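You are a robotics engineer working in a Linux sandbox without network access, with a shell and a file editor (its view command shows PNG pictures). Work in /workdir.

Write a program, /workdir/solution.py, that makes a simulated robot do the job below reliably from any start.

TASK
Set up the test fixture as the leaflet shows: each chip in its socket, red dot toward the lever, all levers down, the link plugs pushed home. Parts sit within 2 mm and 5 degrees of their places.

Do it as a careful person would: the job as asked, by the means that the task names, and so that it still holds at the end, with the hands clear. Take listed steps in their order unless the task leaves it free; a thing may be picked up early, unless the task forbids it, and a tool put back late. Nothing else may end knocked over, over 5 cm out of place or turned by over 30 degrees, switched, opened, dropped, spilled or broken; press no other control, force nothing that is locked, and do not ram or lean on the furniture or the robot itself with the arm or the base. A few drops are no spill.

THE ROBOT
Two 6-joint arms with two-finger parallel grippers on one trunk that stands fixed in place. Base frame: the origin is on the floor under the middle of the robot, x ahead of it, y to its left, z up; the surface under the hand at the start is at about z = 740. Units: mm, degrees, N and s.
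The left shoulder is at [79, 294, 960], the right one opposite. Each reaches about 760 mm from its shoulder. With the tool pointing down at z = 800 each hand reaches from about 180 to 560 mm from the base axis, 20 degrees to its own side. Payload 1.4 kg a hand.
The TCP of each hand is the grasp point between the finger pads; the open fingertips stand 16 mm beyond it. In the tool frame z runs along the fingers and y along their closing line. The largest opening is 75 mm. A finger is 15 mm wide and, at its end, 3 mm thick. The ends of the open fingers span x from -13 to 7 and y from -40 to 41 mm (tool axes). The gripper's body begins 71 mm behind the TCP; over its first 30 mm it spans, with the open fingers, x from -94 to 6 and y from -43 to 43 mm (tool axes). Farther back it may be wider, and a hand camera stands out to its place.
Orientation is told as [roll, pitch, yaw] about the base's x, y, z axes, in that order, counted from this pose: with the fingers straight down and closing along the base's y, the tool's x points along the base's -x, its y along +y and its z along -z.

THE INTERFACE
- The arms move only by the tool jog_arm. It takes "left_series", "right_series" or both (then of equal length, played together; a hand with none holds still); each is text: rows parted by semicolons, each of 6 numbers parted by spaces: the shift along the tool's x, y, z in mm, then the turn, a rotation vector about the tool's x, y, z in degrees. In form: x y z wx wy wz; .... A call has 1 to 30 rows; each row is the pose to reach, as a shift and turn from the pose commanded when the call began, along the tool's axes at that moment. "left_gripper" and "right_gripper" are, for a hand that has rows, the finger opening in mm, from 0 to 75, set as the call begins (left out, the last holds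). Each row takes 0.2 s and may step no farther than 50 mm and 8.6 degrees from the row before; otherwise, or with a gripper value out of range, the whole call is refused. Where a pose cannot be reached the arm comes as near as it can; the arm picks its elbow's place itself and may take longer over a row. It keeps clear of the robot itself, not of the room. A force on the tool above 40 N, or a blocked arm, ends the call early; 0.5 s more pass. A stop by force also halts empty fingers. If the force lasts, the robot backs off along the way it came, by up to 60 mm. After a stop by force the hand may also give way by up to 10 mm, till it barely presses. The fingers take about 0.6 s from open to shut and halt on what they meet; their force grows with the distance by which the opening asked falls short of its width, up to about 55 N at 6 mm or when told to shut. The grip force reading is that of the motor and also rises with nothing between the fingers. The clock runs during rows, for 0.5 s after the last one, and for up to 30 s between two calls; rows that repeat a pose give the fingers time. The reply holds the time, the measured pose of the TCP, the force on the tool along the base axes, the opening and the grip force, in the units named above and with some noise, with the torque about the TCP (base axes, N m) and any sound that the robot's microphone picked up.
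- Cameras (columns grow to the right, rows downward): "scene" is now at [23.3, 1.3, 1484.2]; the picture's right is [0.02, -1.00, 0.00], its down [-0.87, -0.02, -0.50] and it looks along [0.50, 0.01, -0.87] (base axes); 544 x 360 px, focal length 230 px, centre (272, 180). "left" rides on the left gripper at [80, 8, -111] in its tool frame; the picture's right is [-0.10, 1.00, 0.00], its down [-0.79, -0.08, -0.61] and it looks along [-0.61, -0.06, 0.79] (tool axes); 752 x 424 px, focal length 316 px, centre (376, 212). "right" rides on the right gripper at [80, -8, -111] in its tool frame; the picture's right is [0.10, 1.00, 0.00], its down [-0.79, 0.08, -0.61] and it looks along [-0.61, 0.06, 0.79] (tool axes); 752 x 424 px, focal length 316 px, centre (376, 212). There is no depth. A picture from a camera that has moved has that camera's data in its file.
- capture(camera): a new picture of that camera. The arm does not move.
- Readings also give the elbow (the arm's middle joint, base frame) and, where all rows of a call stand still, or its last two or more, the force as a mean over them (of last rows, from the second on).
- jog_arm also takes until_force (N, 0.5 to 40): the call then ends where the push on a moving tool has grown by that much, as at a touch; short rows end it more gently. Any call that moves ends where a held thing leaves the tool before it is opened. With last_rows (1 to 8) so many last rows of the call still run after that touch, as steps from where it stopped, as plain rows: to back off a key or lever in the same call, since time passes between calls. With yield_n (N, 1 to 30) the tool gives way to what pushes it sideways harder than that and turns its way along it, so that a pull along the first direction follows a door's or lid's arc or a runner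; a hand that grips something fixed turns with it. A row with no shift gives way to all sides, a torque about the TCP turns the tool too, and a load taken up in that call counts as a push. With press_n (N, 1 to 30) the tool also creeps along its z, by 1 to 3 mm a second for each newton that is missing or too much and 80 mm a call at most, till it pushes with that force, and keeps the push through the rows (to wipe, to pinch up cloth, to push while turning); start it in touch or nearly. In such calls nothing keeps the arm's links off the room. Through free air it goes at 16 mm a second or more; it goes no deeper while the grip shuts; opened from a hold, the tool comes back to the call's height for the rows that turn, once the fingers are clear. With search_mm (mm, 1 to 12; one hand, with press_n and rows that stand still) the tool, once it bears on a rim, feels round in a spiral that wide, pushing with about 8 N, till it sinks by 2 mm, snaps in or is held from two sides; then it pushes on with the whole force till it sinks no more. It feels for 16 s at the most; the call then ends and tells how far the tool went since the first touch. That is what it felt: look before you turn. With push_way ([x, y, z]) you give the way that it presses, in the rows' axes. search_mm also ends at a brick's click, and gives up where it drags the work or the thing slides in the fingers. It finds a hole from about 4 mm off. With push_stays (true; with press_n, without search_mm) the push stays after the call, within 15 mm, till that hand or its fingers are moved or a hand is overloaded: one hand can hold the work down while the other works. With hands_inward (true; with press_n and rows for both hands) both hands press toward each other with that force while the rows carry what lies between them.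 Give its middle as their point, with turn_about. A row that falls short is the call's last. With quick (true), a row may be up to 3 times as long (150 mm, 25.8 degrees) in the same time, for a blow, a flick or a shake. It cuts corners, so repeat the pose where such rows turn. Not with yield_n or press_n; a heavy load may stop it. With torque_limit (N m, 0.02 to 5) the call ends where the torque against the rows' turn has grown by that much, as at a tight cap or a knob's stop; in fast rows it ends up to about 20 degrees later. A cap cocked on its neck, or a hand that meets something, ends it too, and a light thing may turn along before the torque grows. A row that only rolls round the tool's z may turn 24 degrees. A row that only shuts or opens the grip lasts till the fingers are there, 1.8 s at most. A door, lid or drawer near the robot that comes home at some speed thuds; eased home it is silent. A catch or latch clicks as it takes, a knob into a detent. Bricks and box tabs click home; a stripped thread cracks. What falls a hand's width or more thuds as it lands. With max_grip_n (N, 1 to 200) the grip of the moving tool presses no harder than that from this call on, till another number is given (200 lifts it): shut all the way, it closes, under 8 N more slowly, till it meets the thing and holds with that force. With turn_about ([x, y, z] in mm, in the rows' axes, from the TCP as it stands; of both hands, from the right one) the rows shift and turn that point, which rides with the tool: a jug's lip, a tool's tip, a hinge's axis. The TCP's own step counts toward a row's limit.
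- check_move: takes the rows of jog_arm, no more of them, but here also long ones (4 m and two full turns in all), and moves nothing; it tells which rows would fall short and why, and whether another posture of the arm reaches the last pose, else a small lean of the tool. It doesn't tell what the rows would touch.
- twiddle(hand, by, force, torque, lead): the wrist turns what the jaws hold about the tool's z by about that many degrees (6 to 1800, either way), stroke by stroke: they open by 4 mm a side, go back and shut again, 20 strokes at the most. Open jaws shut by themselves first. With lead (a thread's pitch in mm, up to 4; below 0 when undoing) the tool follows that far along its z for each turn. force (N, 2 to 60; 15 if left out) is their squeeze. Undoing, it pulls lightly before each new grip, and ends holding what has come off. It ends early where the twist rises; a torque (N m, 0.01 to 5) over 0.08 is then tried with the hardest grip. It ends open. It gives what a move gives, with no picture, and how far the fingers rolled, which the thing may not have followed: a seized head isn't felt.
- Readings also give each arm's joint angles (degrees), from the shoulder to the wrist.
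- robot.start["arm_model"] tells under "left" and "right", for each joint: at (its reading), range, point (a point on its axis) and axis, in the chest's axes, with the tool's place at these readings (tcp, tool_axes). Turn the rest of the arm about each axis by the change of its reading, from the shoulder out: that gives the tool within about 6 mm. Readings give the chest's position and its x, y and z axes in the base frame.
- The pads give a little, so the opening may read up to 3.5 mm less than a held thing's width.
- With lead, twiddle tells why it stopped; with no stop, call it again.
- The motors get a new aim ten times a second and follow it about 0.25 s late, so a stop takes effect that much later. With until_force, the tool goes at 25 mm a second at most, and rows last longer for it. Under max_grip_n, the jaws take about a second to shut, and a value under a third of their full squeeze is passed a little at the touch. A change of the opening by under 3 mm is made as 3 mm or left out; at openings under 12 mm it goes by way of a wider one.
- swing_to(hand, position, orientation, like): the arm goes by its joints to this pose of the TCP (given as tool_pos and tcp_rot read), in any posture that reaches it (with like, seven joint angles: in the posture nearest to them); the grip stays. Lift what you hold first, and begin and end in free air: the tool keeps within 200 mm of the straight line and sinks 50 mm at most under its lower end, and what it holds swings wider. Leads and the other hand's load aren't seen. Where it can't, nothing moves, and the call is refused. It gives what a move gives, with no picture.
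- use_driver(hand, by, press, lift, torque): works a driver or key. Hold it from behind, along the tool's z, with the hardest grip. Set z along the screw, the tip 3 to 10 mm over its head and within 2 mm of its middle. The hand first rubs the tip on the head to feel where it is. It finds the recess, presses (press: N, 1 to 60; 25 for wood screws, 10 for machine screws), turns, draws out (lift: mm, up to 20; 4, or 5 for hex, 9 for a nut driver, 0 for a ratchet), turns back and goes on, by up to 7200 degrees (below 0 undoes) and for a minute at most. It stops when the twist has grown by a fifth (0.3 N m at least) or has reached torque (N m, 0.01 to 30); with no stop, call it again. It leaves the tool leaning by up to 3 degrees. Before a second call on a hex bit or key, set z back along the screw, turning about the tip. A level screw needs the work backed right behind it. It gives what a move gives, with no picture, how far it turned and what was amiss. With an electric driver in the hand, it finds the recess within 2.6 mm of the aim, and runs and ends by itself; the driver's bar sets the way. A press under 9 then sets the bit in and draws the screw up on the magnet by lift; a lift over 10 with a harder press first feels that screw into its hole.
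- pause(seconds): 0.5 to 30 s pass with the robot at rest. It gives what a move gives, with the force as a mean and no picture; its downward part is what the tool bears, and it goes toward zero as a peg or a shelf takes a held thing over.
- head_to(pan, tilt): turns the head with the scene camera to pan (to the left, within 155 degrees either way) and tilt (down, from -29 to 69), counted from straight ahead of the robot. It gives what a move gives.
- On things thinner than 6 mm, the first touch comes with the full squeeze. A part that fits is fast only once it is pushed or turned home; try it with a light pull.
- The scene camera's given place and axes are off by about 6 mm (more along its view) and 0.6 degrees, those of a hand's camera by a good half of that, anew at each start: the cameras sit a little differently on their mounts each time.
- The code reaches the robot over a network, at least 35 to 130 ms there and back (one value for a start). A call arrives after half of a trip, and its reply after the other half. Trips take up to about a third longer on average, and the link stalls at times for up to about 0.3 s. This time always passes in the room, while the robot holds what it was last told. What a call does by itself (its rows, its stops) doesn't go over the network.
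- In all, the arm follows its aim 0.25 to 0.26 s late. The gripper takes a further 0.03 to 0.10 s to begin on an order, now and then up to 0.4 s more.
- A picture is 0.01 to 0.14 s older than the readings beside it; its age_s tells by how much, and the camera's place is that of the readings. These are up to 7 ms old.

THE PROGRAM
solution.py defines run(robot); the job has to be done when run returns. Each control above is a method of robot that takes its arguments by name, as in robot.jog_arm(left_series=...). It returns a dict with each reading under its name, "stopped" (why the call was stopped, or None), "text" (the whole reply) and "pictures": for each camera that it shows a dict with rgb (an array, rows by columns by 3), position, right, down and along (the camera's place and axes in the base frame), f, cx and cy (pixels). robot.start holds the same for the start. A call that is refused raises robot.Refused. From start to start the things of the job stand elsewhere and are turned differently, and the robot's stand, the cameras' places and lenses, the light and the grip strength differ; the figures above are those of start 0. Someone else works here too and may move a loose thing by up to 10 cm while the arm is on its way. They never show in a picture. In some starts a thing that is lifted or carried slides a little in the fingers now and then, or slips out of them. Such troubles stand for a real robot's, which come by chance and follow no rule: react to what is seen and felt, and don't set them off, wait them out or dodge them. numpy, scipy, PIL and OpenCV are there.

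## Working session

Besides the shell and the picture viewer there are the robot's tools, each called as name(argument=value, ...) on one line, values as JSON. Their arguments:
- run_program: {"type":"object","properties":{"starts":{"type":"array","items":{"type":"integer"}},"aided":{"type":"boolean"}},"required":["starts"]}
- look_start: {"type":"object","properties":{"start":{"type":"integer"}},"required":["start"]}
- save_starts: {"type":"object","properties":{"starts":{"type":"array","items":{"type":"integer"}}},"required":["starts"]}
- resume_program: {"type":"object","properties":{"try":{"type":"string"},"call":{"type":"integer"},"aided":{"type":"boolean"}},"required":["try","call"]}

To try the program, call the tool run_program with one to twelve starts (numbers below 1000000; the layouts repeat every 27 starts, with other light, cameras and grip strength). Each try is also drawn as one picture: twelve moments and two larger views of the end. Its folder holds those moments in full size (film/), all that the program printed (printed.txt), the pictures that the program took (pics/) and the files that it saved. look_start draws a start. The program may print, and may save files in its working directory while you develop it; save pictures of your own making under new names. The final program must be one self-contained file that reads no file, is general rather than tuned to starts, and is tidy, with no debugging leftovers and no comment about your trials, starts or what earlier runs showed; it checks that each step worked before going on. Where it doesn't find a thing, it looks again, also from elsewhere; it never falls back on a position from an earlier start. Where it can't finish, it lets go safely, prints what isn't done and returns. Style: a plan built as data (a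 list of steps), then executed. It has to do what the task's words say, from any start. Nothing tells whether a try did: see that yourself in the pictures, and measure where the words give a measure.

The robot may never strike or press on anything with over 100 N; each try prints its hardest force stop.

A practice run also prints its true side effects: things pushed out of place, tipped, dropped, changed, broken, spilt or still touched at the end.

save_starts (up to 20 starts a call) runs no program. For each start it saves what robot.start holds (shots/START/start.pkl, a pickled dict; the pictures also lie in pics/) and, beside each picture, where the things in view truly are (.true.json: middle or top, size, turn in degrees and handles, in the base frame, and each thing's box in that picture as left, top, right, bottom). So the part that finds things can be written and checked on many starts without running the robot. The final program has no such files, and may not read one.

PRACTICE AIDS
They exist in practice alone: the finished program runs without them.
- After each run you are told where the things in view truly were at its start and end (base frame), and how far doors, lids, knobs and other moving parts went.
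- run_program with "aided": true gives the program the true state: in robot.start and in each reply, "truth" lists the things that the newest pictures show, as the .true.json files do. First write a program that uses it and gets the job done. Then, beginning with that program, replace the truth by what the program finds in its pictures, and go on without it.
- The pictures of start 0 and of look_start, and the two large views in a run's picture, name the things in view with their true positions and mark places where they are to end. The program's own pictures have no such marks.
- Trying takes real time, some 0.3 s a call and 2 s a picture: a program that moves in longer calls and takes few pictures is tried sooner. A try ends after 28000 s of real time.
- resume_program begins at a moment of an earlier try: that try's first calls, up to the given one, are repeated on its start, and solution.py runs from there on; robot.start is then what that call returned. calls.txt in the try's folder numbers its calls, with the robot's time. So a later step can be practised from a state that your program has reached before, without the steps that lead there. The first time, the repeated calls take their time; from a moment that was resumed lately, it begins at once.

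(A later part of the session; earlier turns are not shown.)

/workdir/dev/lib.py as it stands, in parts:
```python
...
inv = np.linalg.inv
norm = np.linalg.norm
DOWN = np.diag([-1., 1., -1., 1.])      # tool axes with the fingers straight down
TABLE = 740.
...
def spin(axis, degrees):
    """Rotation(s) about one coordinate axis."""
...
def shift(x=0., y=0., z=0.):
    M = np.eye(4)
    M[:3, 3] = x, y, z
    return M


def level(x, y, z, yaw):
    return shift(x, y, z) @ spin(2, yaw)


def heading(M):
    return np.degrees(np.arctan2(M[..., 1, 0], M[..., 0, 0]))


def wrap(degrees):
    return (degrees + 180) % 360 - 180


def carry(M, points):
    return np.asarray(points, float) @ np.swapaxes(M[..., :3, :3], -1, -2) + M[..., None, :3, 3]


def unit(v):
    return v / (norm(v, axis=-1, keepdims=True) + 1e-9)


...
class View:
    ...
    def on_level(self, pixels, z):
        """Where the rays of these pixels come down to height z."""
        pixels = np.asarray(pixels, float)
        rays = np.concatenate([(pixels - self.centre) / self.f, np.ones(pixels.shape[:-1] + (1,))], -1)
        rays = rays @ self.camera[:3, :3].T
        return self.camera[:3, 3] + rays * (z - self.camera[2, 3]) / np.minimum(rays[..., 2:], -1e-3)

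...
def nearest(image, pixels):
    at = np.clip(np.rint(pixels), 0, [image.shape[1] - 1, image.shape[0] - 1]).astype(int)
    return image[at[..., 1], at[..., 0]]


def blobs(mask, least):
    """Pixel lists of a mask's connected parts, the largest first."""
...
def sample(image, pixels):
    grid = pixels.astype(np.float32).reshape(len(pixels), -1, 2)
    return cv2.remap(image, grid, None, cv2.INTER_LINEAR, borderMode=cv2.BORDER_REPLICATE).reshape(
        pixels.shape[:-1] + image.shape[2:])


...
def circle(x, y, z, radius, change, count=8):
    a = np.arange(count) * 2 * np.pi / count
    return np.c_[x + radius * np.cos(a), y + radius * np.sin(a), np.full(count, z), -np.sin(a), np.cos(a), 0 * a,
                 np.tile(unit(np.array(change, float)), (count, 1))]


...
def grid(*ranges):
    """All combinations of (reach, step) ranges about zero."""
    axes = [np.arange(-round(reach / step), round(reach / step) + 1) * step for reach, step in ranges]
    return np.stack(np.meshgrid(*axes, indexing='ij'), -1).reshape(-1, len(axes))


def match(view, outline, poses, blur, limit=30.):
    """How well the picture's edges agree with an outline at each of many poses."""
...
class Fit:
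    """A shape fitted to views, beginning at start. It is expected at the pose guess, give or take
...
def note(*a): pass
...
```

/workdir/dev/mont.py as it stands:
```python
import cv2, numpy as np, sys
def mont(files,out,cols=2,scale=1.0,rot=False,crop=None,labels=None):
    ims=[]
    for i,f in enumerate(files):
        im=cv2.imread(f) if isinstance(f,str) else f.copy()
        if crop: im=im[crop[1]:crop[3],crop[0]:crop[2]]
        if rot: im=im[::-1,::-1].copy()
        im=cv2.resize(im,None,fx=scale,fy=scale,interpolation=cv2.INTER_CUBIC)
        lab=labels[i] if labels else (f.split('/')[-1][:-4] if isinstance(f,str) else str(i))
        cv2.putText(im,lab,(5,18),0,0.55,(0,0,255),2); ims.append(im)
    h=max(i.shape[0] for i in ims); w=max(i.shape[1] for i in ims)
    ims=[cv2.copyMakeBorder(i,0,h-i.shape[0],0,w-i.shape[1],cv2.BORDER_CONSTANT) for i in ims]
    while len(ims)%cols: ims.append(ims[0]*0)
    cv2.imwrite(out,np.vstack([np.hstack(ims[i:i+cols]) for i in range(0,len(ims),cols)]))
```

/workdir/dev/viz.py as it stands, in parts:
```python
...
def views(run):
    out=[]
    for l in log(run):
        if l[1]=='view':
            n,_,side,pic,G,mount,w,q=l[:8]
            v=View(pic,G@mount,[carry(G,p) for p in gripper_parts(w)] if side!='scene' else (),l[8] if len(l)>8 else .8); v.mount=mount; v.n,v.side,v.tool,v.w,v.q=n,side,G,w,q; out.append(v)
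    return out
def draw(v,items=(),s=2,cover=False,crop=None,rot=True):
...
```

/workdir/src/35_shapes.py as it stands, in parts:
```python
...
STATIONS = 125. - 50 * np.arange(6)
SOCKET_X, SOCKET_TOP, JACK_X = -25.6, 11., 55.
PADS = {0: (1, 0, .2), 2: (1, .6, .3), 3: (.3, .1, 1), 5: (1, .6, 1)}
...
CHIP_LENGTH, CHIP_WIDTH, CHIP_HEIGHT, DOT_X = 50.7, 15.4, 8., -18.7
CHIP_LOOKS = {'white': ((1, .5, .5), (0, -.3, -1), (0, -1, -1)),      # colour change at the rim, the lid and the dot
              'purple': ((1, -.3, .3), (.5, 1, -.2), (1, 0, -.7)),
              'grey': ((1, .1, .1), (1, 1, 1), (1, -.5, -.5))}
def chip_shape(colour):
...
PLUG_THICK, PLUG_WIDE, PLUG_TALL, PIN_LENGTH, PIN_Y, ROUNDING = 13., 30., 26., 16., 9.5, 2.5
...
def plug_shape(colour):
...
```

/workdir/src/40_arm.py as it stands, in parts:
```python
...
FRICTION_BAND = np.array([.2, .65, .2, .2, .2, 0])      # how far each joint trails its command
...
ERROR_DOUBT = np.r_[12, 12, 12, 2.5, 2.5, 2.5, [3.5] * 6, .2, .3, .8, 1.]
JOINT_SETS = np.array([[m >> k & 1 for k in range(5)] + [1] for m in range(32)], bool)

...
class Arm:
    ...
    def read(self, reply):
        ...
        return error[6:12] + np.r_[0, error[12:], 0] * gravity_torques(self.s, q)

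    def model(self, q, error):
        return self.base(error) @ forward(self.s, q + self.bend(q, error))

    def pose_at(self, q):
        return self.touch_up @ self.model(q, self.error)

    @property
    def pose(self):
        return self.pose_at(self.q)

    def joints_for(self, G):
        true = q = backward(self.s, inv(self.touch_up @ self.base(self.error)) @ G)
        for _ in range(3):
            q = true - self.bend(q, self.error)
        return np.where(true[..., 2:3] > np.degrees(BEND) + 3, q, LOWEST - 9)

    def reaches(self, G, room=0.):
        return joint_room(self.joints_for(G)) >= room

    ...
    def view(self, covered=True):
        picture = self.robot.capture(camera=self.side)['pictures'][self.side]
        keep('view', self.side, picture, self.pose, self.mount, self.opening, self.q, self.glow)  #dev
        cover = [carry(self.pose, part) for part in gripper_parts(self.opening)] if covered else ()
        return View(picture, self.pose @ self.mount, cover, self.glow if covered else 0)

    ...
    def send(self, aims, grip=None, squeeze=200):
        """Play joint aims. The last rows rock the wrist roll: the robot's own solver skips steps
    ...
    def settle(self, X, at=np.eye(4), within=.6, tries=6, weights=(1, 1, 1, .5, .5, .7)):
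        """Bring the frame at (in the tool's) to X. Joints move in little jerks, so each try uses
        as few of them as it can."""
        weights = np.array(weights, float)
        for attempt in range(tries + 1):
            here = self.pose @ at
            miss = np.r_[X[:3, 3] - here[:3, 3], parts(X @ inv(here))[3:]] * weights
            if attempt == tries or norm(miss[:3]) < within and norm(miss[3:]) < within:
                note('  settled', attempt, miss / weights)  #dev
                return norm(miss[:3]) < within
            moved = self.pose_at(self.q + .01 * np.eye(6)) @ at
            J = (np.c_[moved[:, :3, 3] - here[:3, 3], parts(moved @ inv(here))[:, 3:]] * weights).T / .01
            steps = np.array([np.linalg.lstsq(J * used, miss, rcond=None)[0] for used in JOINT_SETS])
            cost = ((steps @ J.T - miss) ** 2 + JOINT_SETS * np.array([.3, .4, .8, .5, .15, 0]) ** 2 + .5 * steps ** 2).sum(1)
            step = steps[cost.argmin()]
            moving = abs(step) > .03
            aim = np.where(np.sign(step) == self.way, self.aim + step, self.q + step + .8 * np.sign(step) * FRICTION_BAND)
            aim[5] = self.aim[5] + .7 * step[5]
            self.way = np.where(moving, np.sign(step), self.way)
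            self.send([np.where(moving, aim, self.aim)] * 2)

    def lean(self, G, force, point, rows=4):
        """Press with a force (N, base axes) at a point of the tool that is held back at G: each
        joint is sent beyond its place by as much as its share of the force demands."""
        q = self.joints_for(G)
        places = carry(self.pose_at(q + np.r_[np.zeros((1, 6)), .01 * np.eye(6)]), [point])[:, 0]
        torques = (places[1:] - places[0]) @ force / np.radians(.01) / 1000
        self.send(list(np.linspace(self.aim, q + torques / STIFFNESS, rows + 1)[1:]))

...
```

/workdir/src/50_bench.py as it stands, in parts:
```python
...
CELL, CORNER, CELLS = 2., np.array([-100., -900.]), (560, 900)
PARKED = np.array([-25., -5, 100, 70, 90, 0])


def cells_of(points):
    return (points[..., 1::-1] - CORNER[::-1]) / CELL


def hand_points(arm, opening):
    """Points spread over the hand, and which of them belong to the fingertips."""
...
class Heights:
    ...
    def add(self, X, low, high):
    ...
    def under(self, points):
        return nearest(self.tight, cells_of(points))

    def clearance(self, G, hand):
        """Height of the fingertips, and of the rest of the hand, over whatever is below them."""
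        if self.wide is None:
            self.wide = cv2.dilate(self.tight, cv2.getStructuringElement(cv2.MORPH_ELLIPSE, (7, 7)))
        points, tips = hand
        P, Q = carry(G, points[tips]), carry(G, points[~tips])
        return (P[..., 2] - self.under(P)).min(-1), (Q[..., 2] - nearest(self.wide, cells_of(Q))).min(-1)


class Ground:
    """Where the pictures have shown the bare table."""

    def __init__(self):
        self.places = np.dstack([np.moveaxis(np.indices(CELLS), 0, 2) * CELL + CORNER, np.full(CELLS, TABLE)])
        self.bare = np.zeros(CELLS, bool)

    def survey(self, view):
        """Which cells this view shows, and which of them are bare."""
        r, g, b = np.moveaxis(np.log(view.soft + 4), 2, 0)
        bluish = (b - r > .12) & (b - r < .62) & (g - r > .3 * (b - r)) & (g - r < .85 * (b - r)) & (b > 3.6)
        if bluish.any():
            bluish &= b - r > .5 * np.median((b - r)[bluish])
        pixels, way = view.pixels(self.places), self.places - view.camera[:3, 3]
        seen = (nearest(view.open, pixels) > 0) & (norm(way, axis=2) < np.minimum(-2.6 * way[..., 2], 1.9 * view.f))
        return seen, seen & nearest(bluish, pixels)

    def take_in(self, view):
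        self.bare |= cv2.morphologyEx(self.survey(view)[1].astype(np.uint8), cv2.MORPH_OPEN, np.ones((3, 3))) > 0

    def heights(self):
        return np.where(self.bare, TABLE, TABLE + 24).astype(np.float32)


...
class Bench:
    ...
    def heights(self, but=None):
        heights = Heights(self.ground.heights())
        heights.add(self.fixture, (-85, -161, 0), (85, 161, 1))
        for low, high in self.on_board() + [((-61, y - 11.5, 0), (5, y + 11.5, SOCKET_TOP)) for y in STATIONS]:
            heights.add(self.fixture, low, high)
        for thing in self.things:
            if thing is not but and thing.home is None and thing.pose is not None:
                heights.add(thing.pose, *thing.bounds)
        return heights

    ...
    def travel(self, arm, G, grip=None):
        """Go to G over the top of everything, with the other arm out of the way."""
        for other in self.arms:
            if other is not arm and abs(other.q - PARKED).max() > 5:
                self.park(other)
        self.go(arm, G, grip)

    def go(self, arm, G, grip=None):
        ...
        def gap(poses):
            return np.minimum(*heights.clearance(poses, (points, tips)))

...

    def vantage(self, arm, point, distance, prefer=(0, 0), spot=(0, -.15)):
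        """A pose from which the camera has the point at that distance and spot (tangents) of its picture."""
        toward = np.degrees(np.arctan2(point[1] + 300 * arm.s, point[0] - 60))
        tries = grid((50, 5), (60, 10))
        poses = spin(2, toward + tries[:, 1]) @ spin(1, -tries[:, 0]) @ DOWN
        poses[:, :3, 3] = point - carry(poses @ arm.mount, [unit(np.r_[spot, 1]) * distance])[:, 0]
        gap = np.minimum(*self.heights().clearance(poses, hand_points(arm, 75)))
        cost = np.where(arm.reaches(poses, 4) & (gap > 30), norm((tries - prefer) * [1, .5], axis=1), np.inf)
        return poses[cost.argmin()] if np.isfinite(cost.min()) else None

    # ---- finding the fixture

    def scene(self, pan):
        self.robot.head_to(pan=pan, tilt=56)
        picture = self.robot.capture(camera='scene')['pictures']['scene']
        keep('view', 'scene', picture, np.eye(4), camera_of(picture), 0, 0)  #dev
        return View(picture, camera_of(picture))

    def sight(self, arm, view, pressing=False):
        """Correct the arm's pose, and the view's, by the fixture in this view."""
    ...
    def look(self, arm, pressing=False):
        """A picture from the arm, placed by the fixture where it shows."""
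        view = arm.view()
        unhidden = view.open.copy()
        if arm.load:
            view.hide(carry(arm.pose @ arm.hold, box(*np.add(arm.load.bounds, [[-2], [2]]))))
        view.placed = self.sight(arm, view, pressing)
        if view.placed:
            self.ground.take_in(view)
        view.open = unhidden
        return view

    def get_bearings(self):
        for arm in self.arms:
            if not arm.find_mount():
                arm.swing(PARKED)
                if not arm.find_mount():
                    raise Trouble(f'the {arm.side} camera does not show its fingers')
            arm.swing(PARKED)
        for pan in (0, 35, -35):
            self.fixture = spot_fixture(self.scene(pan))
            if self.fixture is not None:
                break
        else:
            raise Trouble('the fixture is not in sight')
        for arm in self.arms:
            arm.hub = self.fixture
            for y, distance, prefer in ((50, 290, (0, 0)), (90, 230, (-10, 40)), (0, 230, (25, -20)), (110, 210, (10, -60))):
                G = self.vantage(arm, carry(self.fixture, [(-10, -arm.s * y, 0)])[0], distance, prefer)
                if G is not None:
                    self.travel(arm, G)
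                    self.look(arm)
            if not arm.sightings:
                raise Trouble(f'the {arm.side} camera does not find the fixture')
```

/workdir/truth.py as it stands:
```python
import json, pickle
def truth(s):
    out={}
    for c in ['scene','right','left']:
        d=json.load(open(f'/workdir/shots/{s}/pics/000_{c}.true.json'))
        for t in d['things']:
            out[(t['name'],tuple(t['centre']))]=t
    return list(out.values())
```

View /workdir/v/a.png

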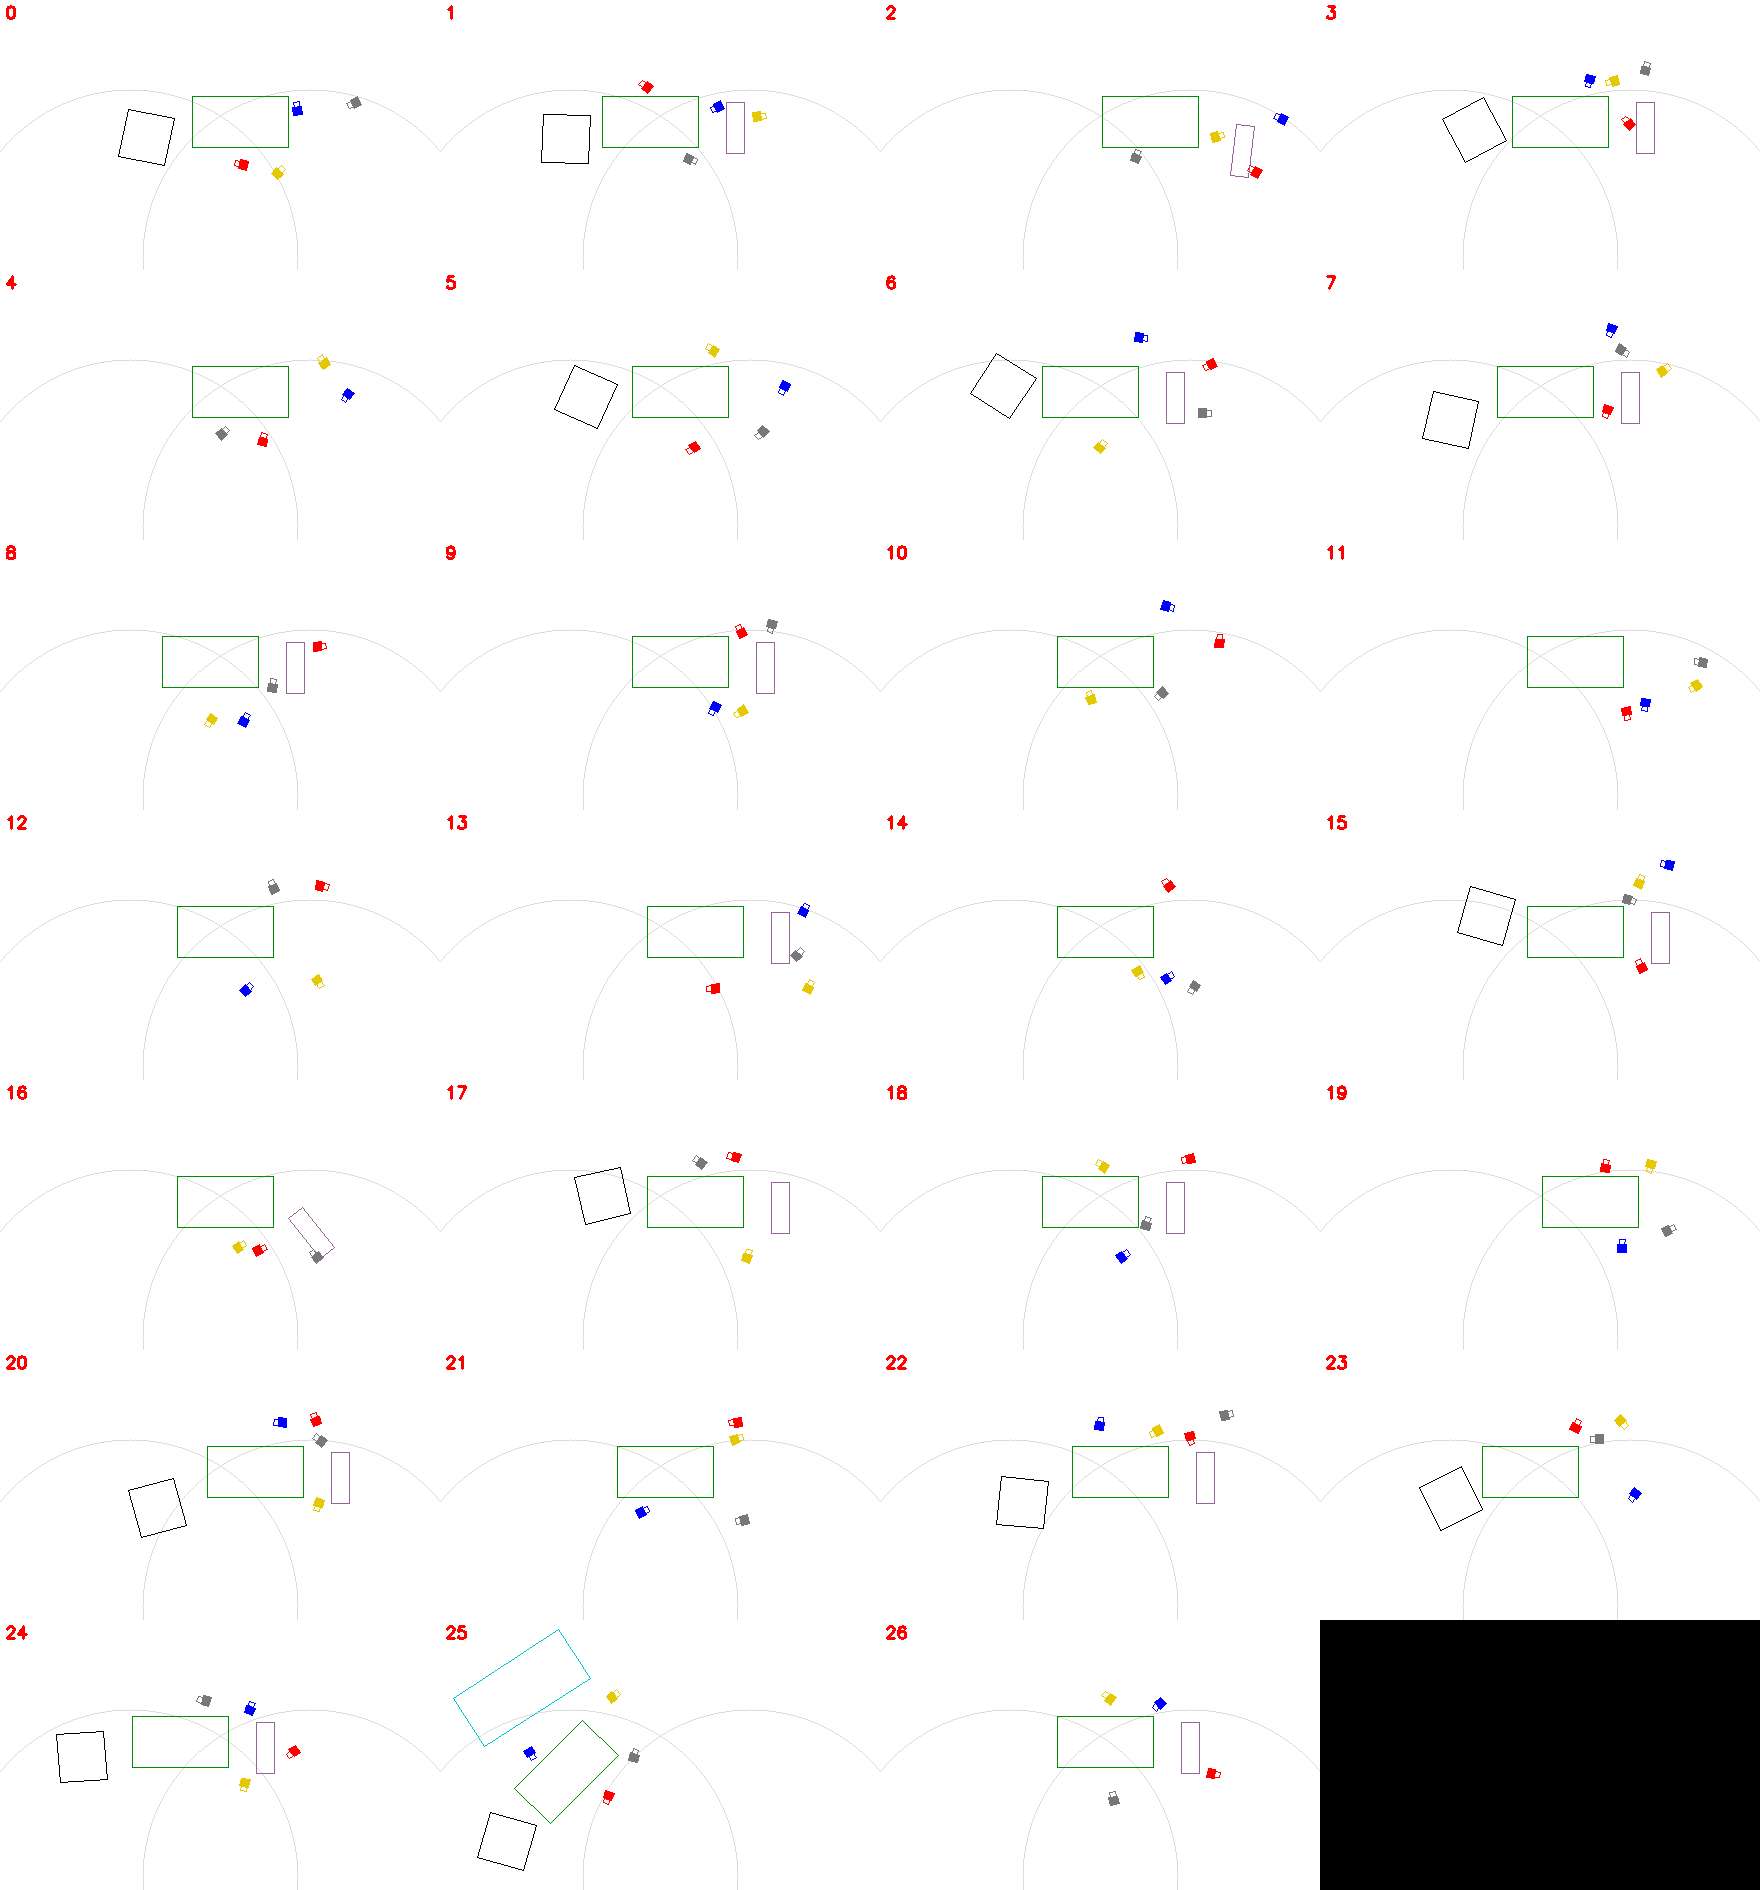

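```bash
cd /workdir
cat > dev/t3.py <<'EOF'
import sys; sys.path.insert(0,'/workdir/dev')
from viz import *
V=[v for v in views('012_start2') if v.side=='right']
print([v.n for v in V])
ims=[draw(v,s=1) for v in V[3:9]]
mont(ims,'v/a.png',2)
EOF
python3 dev/t3.py; cat exp/e5.py
```

```text
[3, 19, 21, 23, 25, 27, 29, 31, 33]
def run(robot):
    b = Bench(robot); b.get_bearings()
    for arm, pts in zip(b.arms[::-1], ([(-100, -80, 340), (-60, -350, 340), (130, -330, 300), (150, -60, 300)], [(-60, 80, 340), (-20, 290, 340), (-20, 290, 230)])):
        for x, y, d in pts:
            G = b.vantage(arm, carry(b.fixture, [(x, y, -30)])[0], d, (-15, 0)); note('survey', x, y, G is not None)
            if G is not None:
                b.travel(arm, G); b.sight(arm, arm.view())
    keep('fixture', b.fixture); robot.head_to(pan=150, tilt=-20)
    for arm in b.arms: b.park(arm); arm.swing(np.array([-60., -20, 100, 0, 90, 0]))
```

View /workdir/v/a.png

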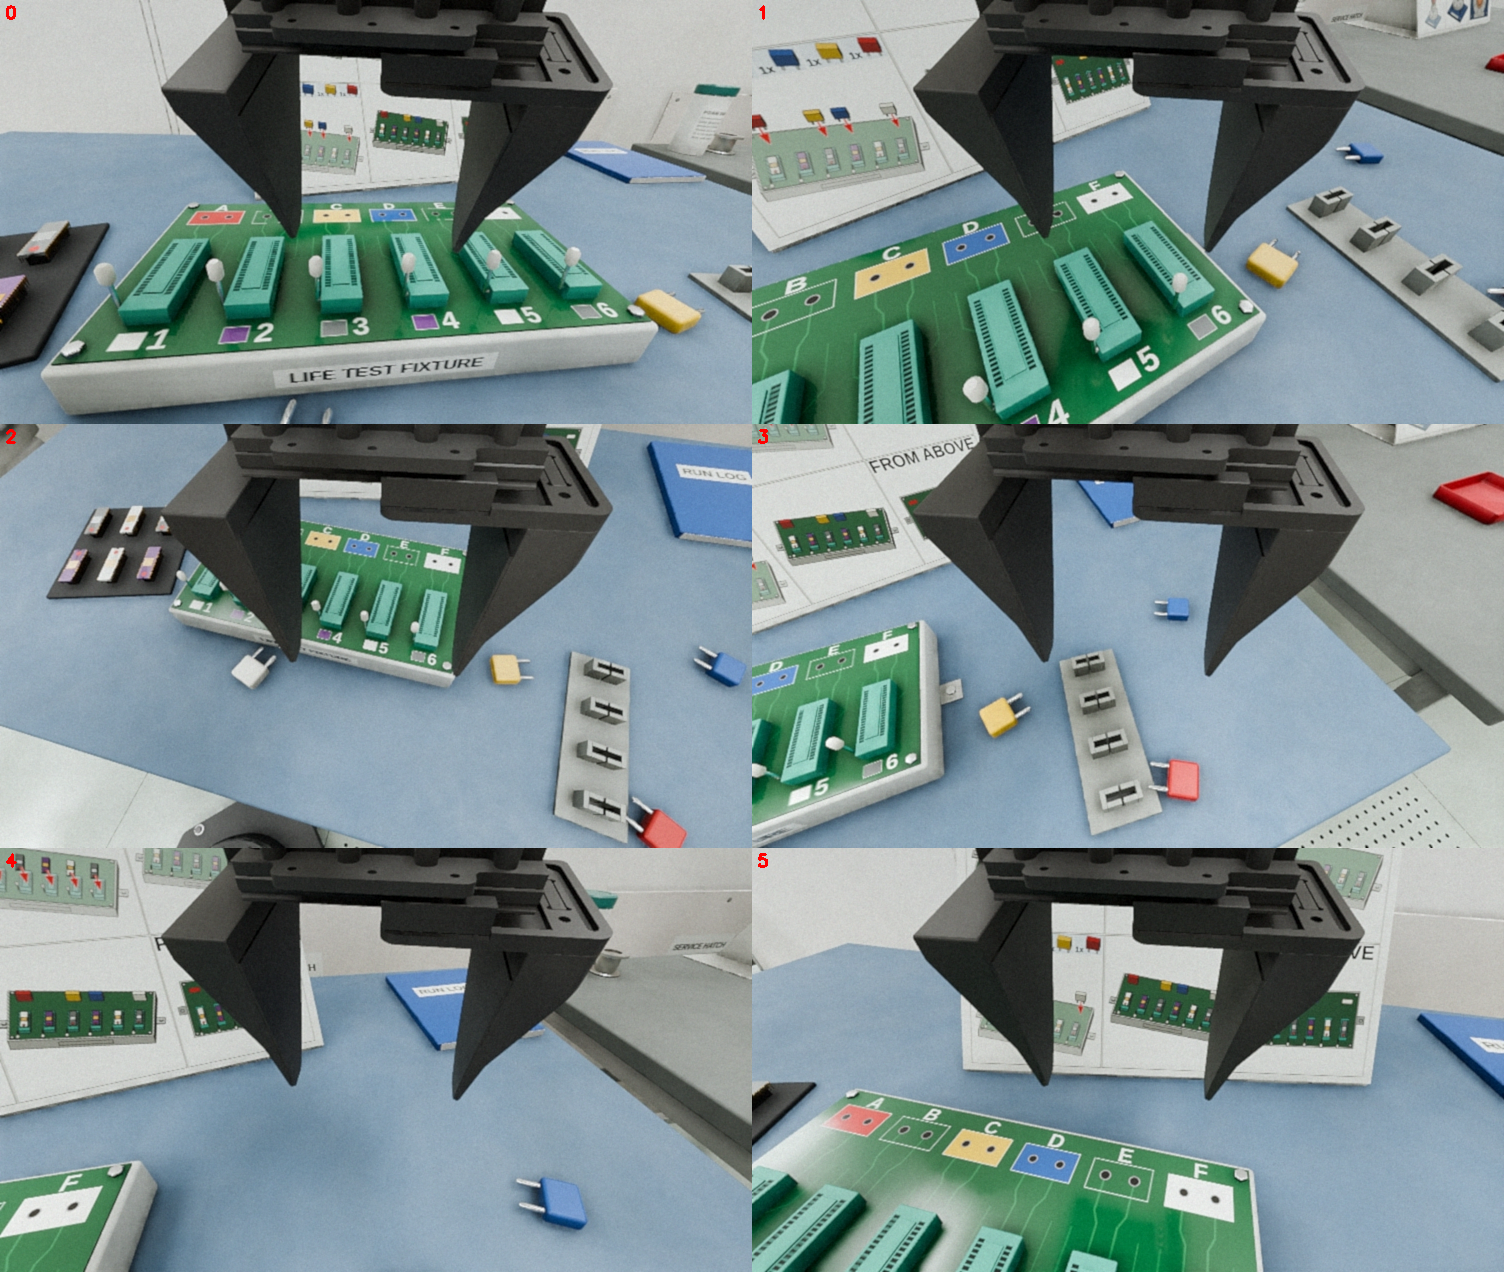

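```bash
cd /workdir && cat > src/37_things.py <<'EOF'
# ---------------------------------------------------------------- the loose parts
# Each kind lists its grasps as tool poses in its own frame, with a cost and a finger opening.

def patch(xs, ys, z=0.):
    return np.array([(x, y, z) for x in xs for y in ys], float)


TIP = np.array([.5, 0, 15.6])       # the middle of the fingertips' ends
PAD = np.array([-1.5, 0, 9.5])      # the middle of what the pads touch of a plug


def pointing(pitch=0., yaw=0., lean=0.):
    """A tool orientation; a pitch below zero points the fingers ahead."""
    return spin(2, yaw) @ spin(0, lean) @ spin(1, pitch) @ DOWN


def slope(X):
    """Degrees by which a frame's z leans from the vertical."""
    return np.degrees(np.arccos(np.clip(X[2, 2], -1, 1)))


class Chip:
    kind, bounds, width = 'chip', ((-25.5, -8, -CHIP_HEIGHT), (25.5, 8, 0)), CHIP_WIDTH
    flat, levels = np.eye(4), (TABLE + CHIP_HEIGHT, TABLE + 19)     # on the table, on the chip rest
    hover, squeeze = 9, 10
    grasps = np.array([shift(z=-4) @ pointing(pitch, yaw) @ shift(*-TIP) for yaw in (0, 180) for pitch in (0, -10, -20, -30)])
    grasp_costs, openings, final = np.tile([.3, 0, .3, 1.2], 2), np.full(8, 27), np.ones(8, bool)

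    def __init__(self, colour, X):
        self.colour, self.pose, self.shape = colour, X, chip_shape(colour)
        self.home, self.failures = None, []

    @staticmethod
    def arrival(g):
        """The grasp with which a thing taken by the grasp g is put in."""
        return g

    @staticmethod
    def colour_at(view, X):
        body, lid, dot = (view.colour(carry(X, points)) for points in (
            patch((-12, -9, 10, 13, 16, 19, 22), (-4, 0, 4)), patch((-3, 0, 3), (-3, 0, 3)), patch((DOT_X - 1, DOT_X + 1), (-1, 1))))
        if body is None or lid is None or dot is None:
            return None
        if body[0] + body[2] > 2.17 * body[1]:
            return 'purple'
        gold = lid[0] / body[0] - lid[2] / body[2]
        return 'white' if (body[0] / dot[0] - .83) / .17 + (gold - .1) / .12 > 0 else 'grey'

    @staticmethod
    def spot(view, colours, height=TABLE + 15):
        """The chips of these colours that a view shows at about that height, found by their red dots."""
        r, g, b = np.moveaxis(view.soft + 8, 2, 0)
        found = []
        for blob in blobs((r > 1.45 * g) & (r > 1.4 * b) & (r > 90) & (view.open > 0), 3):
            dot = view.on_level(blob, height)
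            if not (1.5 < np.ptp(dot, axis=0).max() < 11 and norm(dot[0] - view.camera[:3, 3]) < 420):
                continue
            poses = shift(*dot.mean(0)) @ spin(2, np.arange(0, 360, 3.)) @ shift(-DOT_X)
            scores = [match(view, chip_shape(colour)((0, 0, 1)), poses, 1.2) for colour in CHIP_LOOKS]
            colour, X = list(CHIP_LOOKS)[np.argmax(np.max(scores, 1))], poses[np.max(scores, 0).argmax()]
            for tilt in (1, 1, 12):
                fit = Fit([view], chip_shape(colour), X, (8, 8, 8, tilt, tilt, 4), reaches=(4, 3, 2, 2))
                before, colour, X = colour, Chip.colour_at(view, fit.pose), fit.pose
                if colour is None or colour == before and fit.share > .85:
                    break
            note('chip', colour, fit.share, fit.count, X[:3, 3], heading(X))  #dev
            if colour in colours and fit.share > .7 and fit.count > 55:
                found.append(Chip(colour, X))
        return found


LYING = shift(-PLUG_TALL / 2) @ spin(1, 90)         # a plug on its side, about its body's middle, pins toward -x
PLUG_PITCH = -38.                                   # how the hand is pitched as it puts a plug in


def plug_grasps():
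    """Across the plug's width, also somewhat askew, or along it with one finger between the pins.
    Those are final that are square to it, with the pins on the camera's side."""
    rows = []
    for pitch in (30, 22, 12, 0, -12, -22, -30, -36, -41, -46):
        for yaw in (0, 14, -14, 28, -28, 90, 102, 78):
            along = yaw > 45
            opening = {0: 41, 14: 45, 28: 48}.get(abs(yaw), 38)
            for flip in (0, 180) if pitch < -20 or not along else ():
                for lean in (0, 12, -12):
                    final = pitch >= 0 and yaw == flip == lean == 0
                    G = shift(3 * final) @ pointing(pitch, yaw + flip, lean) @ shift(*-(np.array([3, 0, 14]) if along else PAD))
                    lowest = carry(G, patch((-5.3, 6), (-opening / 2, opening / 2), TIP[2]))[:, 2].min()
                    cost = .04 * abs(abs(yaw) - 90 * along) + 2.5 * along + .1 * abs(lean) + (pitch / 40) ** 2
                    rows.append((inv(LYING) @ shift(z=(4.5 if along else 2) - PLUG_THICK / 2 - lowest) @ G,
                                 .1 * abs(pitch - 22) if final else cost, opening, final))
    return map(np.array, zip(*rows))


class Plug:
    kind, bounds, width = 'plug', ((-6.5, -15, -PIN_LENGTH), (6.5, 15, PLUG_TALL)), PLUG_WIDE
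    flat, levels = LYING, (TABLE + PLUG_THICK / 2,)
    hover, squeeze = 16, 8
    grasps, grasp_costs, openings, final = plug_grasps()

    def __init__(self, colour, X):
        self.colour, self.pose, self.shape = colour, X, plug_shape(colour)
        self.home, self.failures = None, []

    @staticmethod
    def arrival(g):
        return shift(z=16) @ pointing(PLUG_PITCH) @ shift(*-PAD)

    @staticmethod
    def masks(rgb):
        r, g, b = np.moveaxis(rgb + 8, -1, 0)
        return {'red': (r > 1.5 * g) & (r > 1.5 * b), 'yellow': (r > 1.4 * b) & (g > 1.25 * b) & (r > g),
                'blue': (b > 2.1 * r) & (b > 1.35 * g), 'white': (np.minimum(r, b) > .85 * np.maximum(r, b)) & (r > 150) & (g < 1.15 * r)}

    @staticmethod
    def spot(view, colours, height=TABLE + PLUG_THICK / 2):
        """The plugs of these colours that a view shows lying at about that height."""
        places = grid((400, 2), (400, 2)).reshape(401, 401, 2) + view.on_level(view.centre, height)[:2]
        places = np.dstack([places, np.full((401, 401), height + 1.5)])
        pixels = view.pixels(places)
        clear = (nearest(view.open, pixels) > 0) & (norm(places - view.camera[:3, 3], axis=2) < 420)
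        masks, found = Plug.masks(sample(view.soft, pixels)), []
        tries = grid((6, 3), (6, 3), (177, 6))
        for colour in colours:
            mask, shape, fits = (masks[colour] & clear).astype(np.float32), plug_shape(colour), []
            merit = cv2.blur(mask, (11, 11)) - 1.5 * cv2.blur(mask, (35, 35))
            for _ in range(4):
                v, u = np.unravel_index(merit.argmax(), merit.shape)
                if merit[v, u] < .25:
                    break
                cv2.circle(merit, (int(u), int(v)), 14, -1, -1)
                poses = shift(*places[v, u, :2], height) @ pose(tries * [1, 1, 0], tries * [0, 0, 1]) @ LYING
                scores = np.zeros(len(poses))
                for yaw in np.arange(-165, 180, 30):
                    some = abs(tries[:, 2] - yaw) <= 15
                    eye = (inv(level(*places[v, u], yaw) @ LYING) @ view.camera)[:3, 3]
                    scores[some] = match(view, shape(eye), poses[some], 1.5)
                for _ in range(3):
                    X = poses[scores.argmax()]
                    scores[abs(wrap(tries[:, 2] - tries[scores.argmax(), 2])) < 40] = -99
                    fit = Fit([view], shape, X, (6, 6, 3, 3, 3, 6), X @ inv(LYING), reaches=(5, 4, 3, 2))
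                    inner = view.colour(carry(fit.pose, patch((-3, 3), (-9, 0, 9), 13)))
                    if inner is not None and Plug.masks(inner)[colour]:
                        fits.append(fit)
            best = max(fits, key=lambda fit: fit.share * fit.count, default=None)
            if best: note('plug', colour, best.share, best.count, (best.pose @ inv(LYING))[:3, 3], heading(best.pose @ inv(LYING)))  #dev
            if best and best.share > .68 and best.count > 40:
                found.append(Plug(colour, best.pose))
        return found


def lying(thing):
    """The thing's frame that is level while it lies flat."""
    return thing.pose @ inv(thing.flat)


EOF
python3 - <<'EOF'
import re
p='/workdir/src/40_arm.py'; s=open(p).read()
old=s[s.index("            step = steps[cost.argmin()]"):s.index("    def lean(")]
new='''            self.shove(steps[cost.argmin()])

    def shove(self, step, rows=2):
        """Turn the joints by a little; those that stay keep the aims at which they came to rest."""
        moving = abs(step) > .03
        aim = np.where(np.sign(step) == self.way, self.aim + step, self.q + step + .8 * np.sign(step) * FRICTION_BAND)
        aim[5] = self.aim[5] + .7 * step[5]
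        self.way = np.where(moving, np.sign(step), self.way)
        self.send([np.where(moving, aim - step * max(0, 1 - (k + 2) / rows), self.aim) for k in range(rows)])

    def nudge(self, way, rows=3):
        """Shift the tool by a few mm (base axes)."""
        here, there = self.joints_for(np.array([self.pose, shift(*way) @ self.pose]))
        self.shove(there - here, rows)

'''
s=s.replace(old,new)
open(p,'w').write(s)

p='/workdir/src/50_bench.py'; s=open(p).read()
old=s[s.index("    def clearance(self"):s.index("class Ground")]
new='''    def gaps(self, G, hand):
        """Heights of the fingertips' points, and of the hand's other points, over whatever is below them."""
        if self.wide is None:
            self.wide = cv2.dilate(self.tight, cv2.getStructuringElement(cv2.MORPH_ELLIPSE, (7, 7)))
        points, tips = hand
        P, Q = carry(G, points[tips]), carry(G, points[~tips])
        return P[..., 2] - self.under(P), Q[..., 2] - nearest(self.wide, cells_of(Q))

    def clearance(self, G, hand):
        return np.concatenate(self.gaps(G, hand), -1).min(-1)

    def crowding(self, G, hand):
        """A cost for how deep the hand at G is in what stands about."""
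        tips, rest = self.gaps(G, hand)
        return 8 * (tips < -1).any(-1) + 60 * np.clip(-1 - tips, 0, 10).mean(-1) + 3 * np.clip(4 - rest.min(-1), 0, None)


'''
s=s.replace(old,new)
s=s.replace("return np.minimum(*heights.clearance(poses, (points, tips)))","return heights.clearance(poses, (points, tips))")
old=s[s.index("    def vantage(self"):s.index("    # ---- finding the fixture")]
new='''    def vantage(self, arm, point, distance, elevation=65., aside=0.):
        """Cost and tool pose for a view of a point from about that distance and elevation, and so
        many degrees to the left of the line from the shoulder."""
        toward = np.degrees(np.arctan2(point[1] + 300 * arm.s, point[0] - 60))
        wanted = (spin(2, toward - aside) @ spin(1, elevation))[:3, 0]
        tries = grid((45, 7.5), (100, 12.5))
        turns = pointing(tries[:, 0], toward + tries[:, 1])
        poses, costs = [], []
        for spot in VIEW_SPOTS:
            rays = (turns @ arm.mount)[:, :3, :3] @ unit(np.r_[spot, 1])
            for farther in (1, 1.3):
                poses.append(pose(point - farther * distance * rays - (turns @ arm.mount)[:, :3, 3]) @ turns)
                costs.append(np.degrees(np.arccos(np.clip(rays @ wanted, -1, 1))) / 8 + 2 * norm(spot - VIEW_SPOTS[0])
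                             + 5 * (farther - 1) + abs(tries[:, 1]) / 100)
        poses, costs = np.concatenate(poses), np.concatenate(costs)
        costs[~arm.reaches(poses, 4)] = np.inf
        best = np.argsort(costs)[:150]
        costs = np.where(self.heights().clearance(poses[best], hand_points(arm, 75)) > 30, costs[best], np.inf)
        return costs.min(), poses[best[costs.argmin()]]

    def look_at(self, point, distance, elevation=65., aside=0., arms=None):
        """Take a picture of a point with the arm that gets the best view; None if no arm gets near."""
        options = [(*self.vantage(arm, point, distance, elevation, aside), arm) for arm in arms or self.arms if not arm.load]
        cost, G, arm = min(options, key=lambda option: option[0] + 1.5 * option[2].parked)
        if not np.isfinite(cost):
            return None
        self.travel(arm, G, 75)
        return self.look(arm)

'''
s=s.replace(old,new)
s=s.replace("PARKED = np.array([-25., -5, 100, 70, 90, 0])\n","VIEW_SPOTS = np.array([(0, -.2), (0, -.45), (.4, -.35), (-.4, -.35), (.75, -.15), (-.75, -.15)])     # clear of the fingers\n")
s=s.replace("if other is not arm and abs(other.q - PARKED).max() > 5:","if other is not arm and not other.parked:")
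old=s[s.index("            for y, distance, prefer in"):s.index("            if not arm.sightings:")]
new='''            for y, distance, elevation, aside in ((50, 290, 62, 0), (90, 230, 62, -40), (0, 230, 38, 20), (110, 210, 55, 60)):
                self.look_at(carry(self.fixture, [(-10, -arm.s * y, 0)])[0], distance, elevation, aside, [arm])
'''
s=s.replace(old,new)
s=s.replace("        view.placed = self.sight(arm, view, pressing)\n","        view.arm, view.placed = arm, self.sight(arm, view, pressing)\n")
s=s.replace("heights.add(self.fixture, (-85, -161, 0), (85, 161, 1))","heights.add(self.fixture, (-WALL_X, -WALL_Y, 0), (WALL_X, WALL_Y, 1))")
open(p,'w').write(s)

p='/workdir/src/40_arm.py'; s=open(p).read()
s=s.replace("JOINT_SETS =","PARKED = np.array([-25., -5, 100, 70, 90, 0])\nJOINT_SETS =",1)
s=s.replace("    def joints_for(self, G):","    @property\n    def parked(self):\n        return abs(self.q - PARKED).max() < 5\n\n    def joints_for(self, G):")
s=s.replace("    def reaches(self, G, room=0.):","    def reaches(self, G, room):")
open(p,'w').write(s)
p='/workdir/src/35_shapes.py'; s=open(p).read()
s=s.replace("SOCKET_X, SOCKET_TOP, JACK_X = -25.6, 11., 55.","SOCKET_X, SOCKET_TOP, JACK_X, WALL_X, WALL_Y = -25.6, 11., 55., 85., 160.")
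open(p,'w').write(s)
EOF
grep -n "link\|holder" runs/012_start2/printed.txt | head; ls runs/012_start2; python3 - <<'EOF'
import sys; sys.path.insert(0,'/workdir')
from truth import truth
for s in (2,5,16,19,23,25):
    for t in truth(s):
        if ('link' in t['name'] and t['tilt']!=90) or 'holder' in t['name']: print(s,t['name'],t['centre'],t['size'],t['yaw'],t['tilt'],t['foot_top_z'])
EOF
```

```text
calls.txt
film
film.png
log.pkl
out.txt
pics
printed.txt
solution.py
2 red link plug [345.0, -515.0, 747.0] [30.0, 13.0, 42.0] -30.0 91 [740.0, 754.0]
2 plug holder [414.0, -475.0, 751.0] [60.0, 170.0, 23.0] -96.0 0 [740.0, 763.0]
5 white link plug [373.0, -338.0, 748.0] [30.0, 13.0, 42.0] 44.0 85 [738.0, 759.0]
16 white link plug [331.0, -319.0, 750.0] [30.0, 13.0, 42.0] -49.0 89 [740.0, 760.0]
16 plug holder [407.0, -304.0, 751.0] [60.0, 170.0, 23.0] -51.0 0 [740.0, 763.0]
19 white link plug [417.0, -431.0, 747.0] [30.0, 13.0, 42.0] -153.0 91 [740.0, 754.0]
23 blue link plug [432.0, -314.0, 750.0] [30.0, 13.0, 42.0] 51.0 98 [740.0, 761.0]
25 yellow link plug [663.0, 154.0, 747.0] [30.0, 13.0, 42.0] -139.0 91 [740.0, 754.0]
```

```bash
cd /workdir && wc -l src/*.py && grep -n "def shove\|def nudge\|def parked\|PARKED =" src/40_arm.py && grep -n "def vantage\|def look_at\|def crowding\|VIEW_SPOTS =" src/50_bench.py && grep -n "def plug_grasps" src/37_things.py
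```

```text
   72 src/10_geometry.py
   58 src/20_kinematics.py
  190 src/30_vision.py
  108 src/35_shapes.py
  156 src/37_things.py
  202 src/40_arm.py
  279 src/50_bench.py
  159 src/60_handling.py
   49 src/70_chips.py
   39 src/75_levers.py
 1312 total
6:PARKED = np.array([-25., -5, 100, 70, 90, 0])
64:    def parked(self):
178:    def shove(self, step, rows=2):
186:    def nudge(self, way, rows=3):
4:VIEW_SPOTS = np.array([(0, -.2), (0, -.45), (.4, -.35), (-.4, -.35), (.75, -.15), (-.75, -.15)])     # clear of the fingers
52:    def crowding(self, G, hand):
184:    def vantage(self, arm, point, distance, elevation=65., aside=0.):
204:    def look_at(self, point, distance, elevation=65., aside=0., arms=None):
76:def plug_grasps():
```

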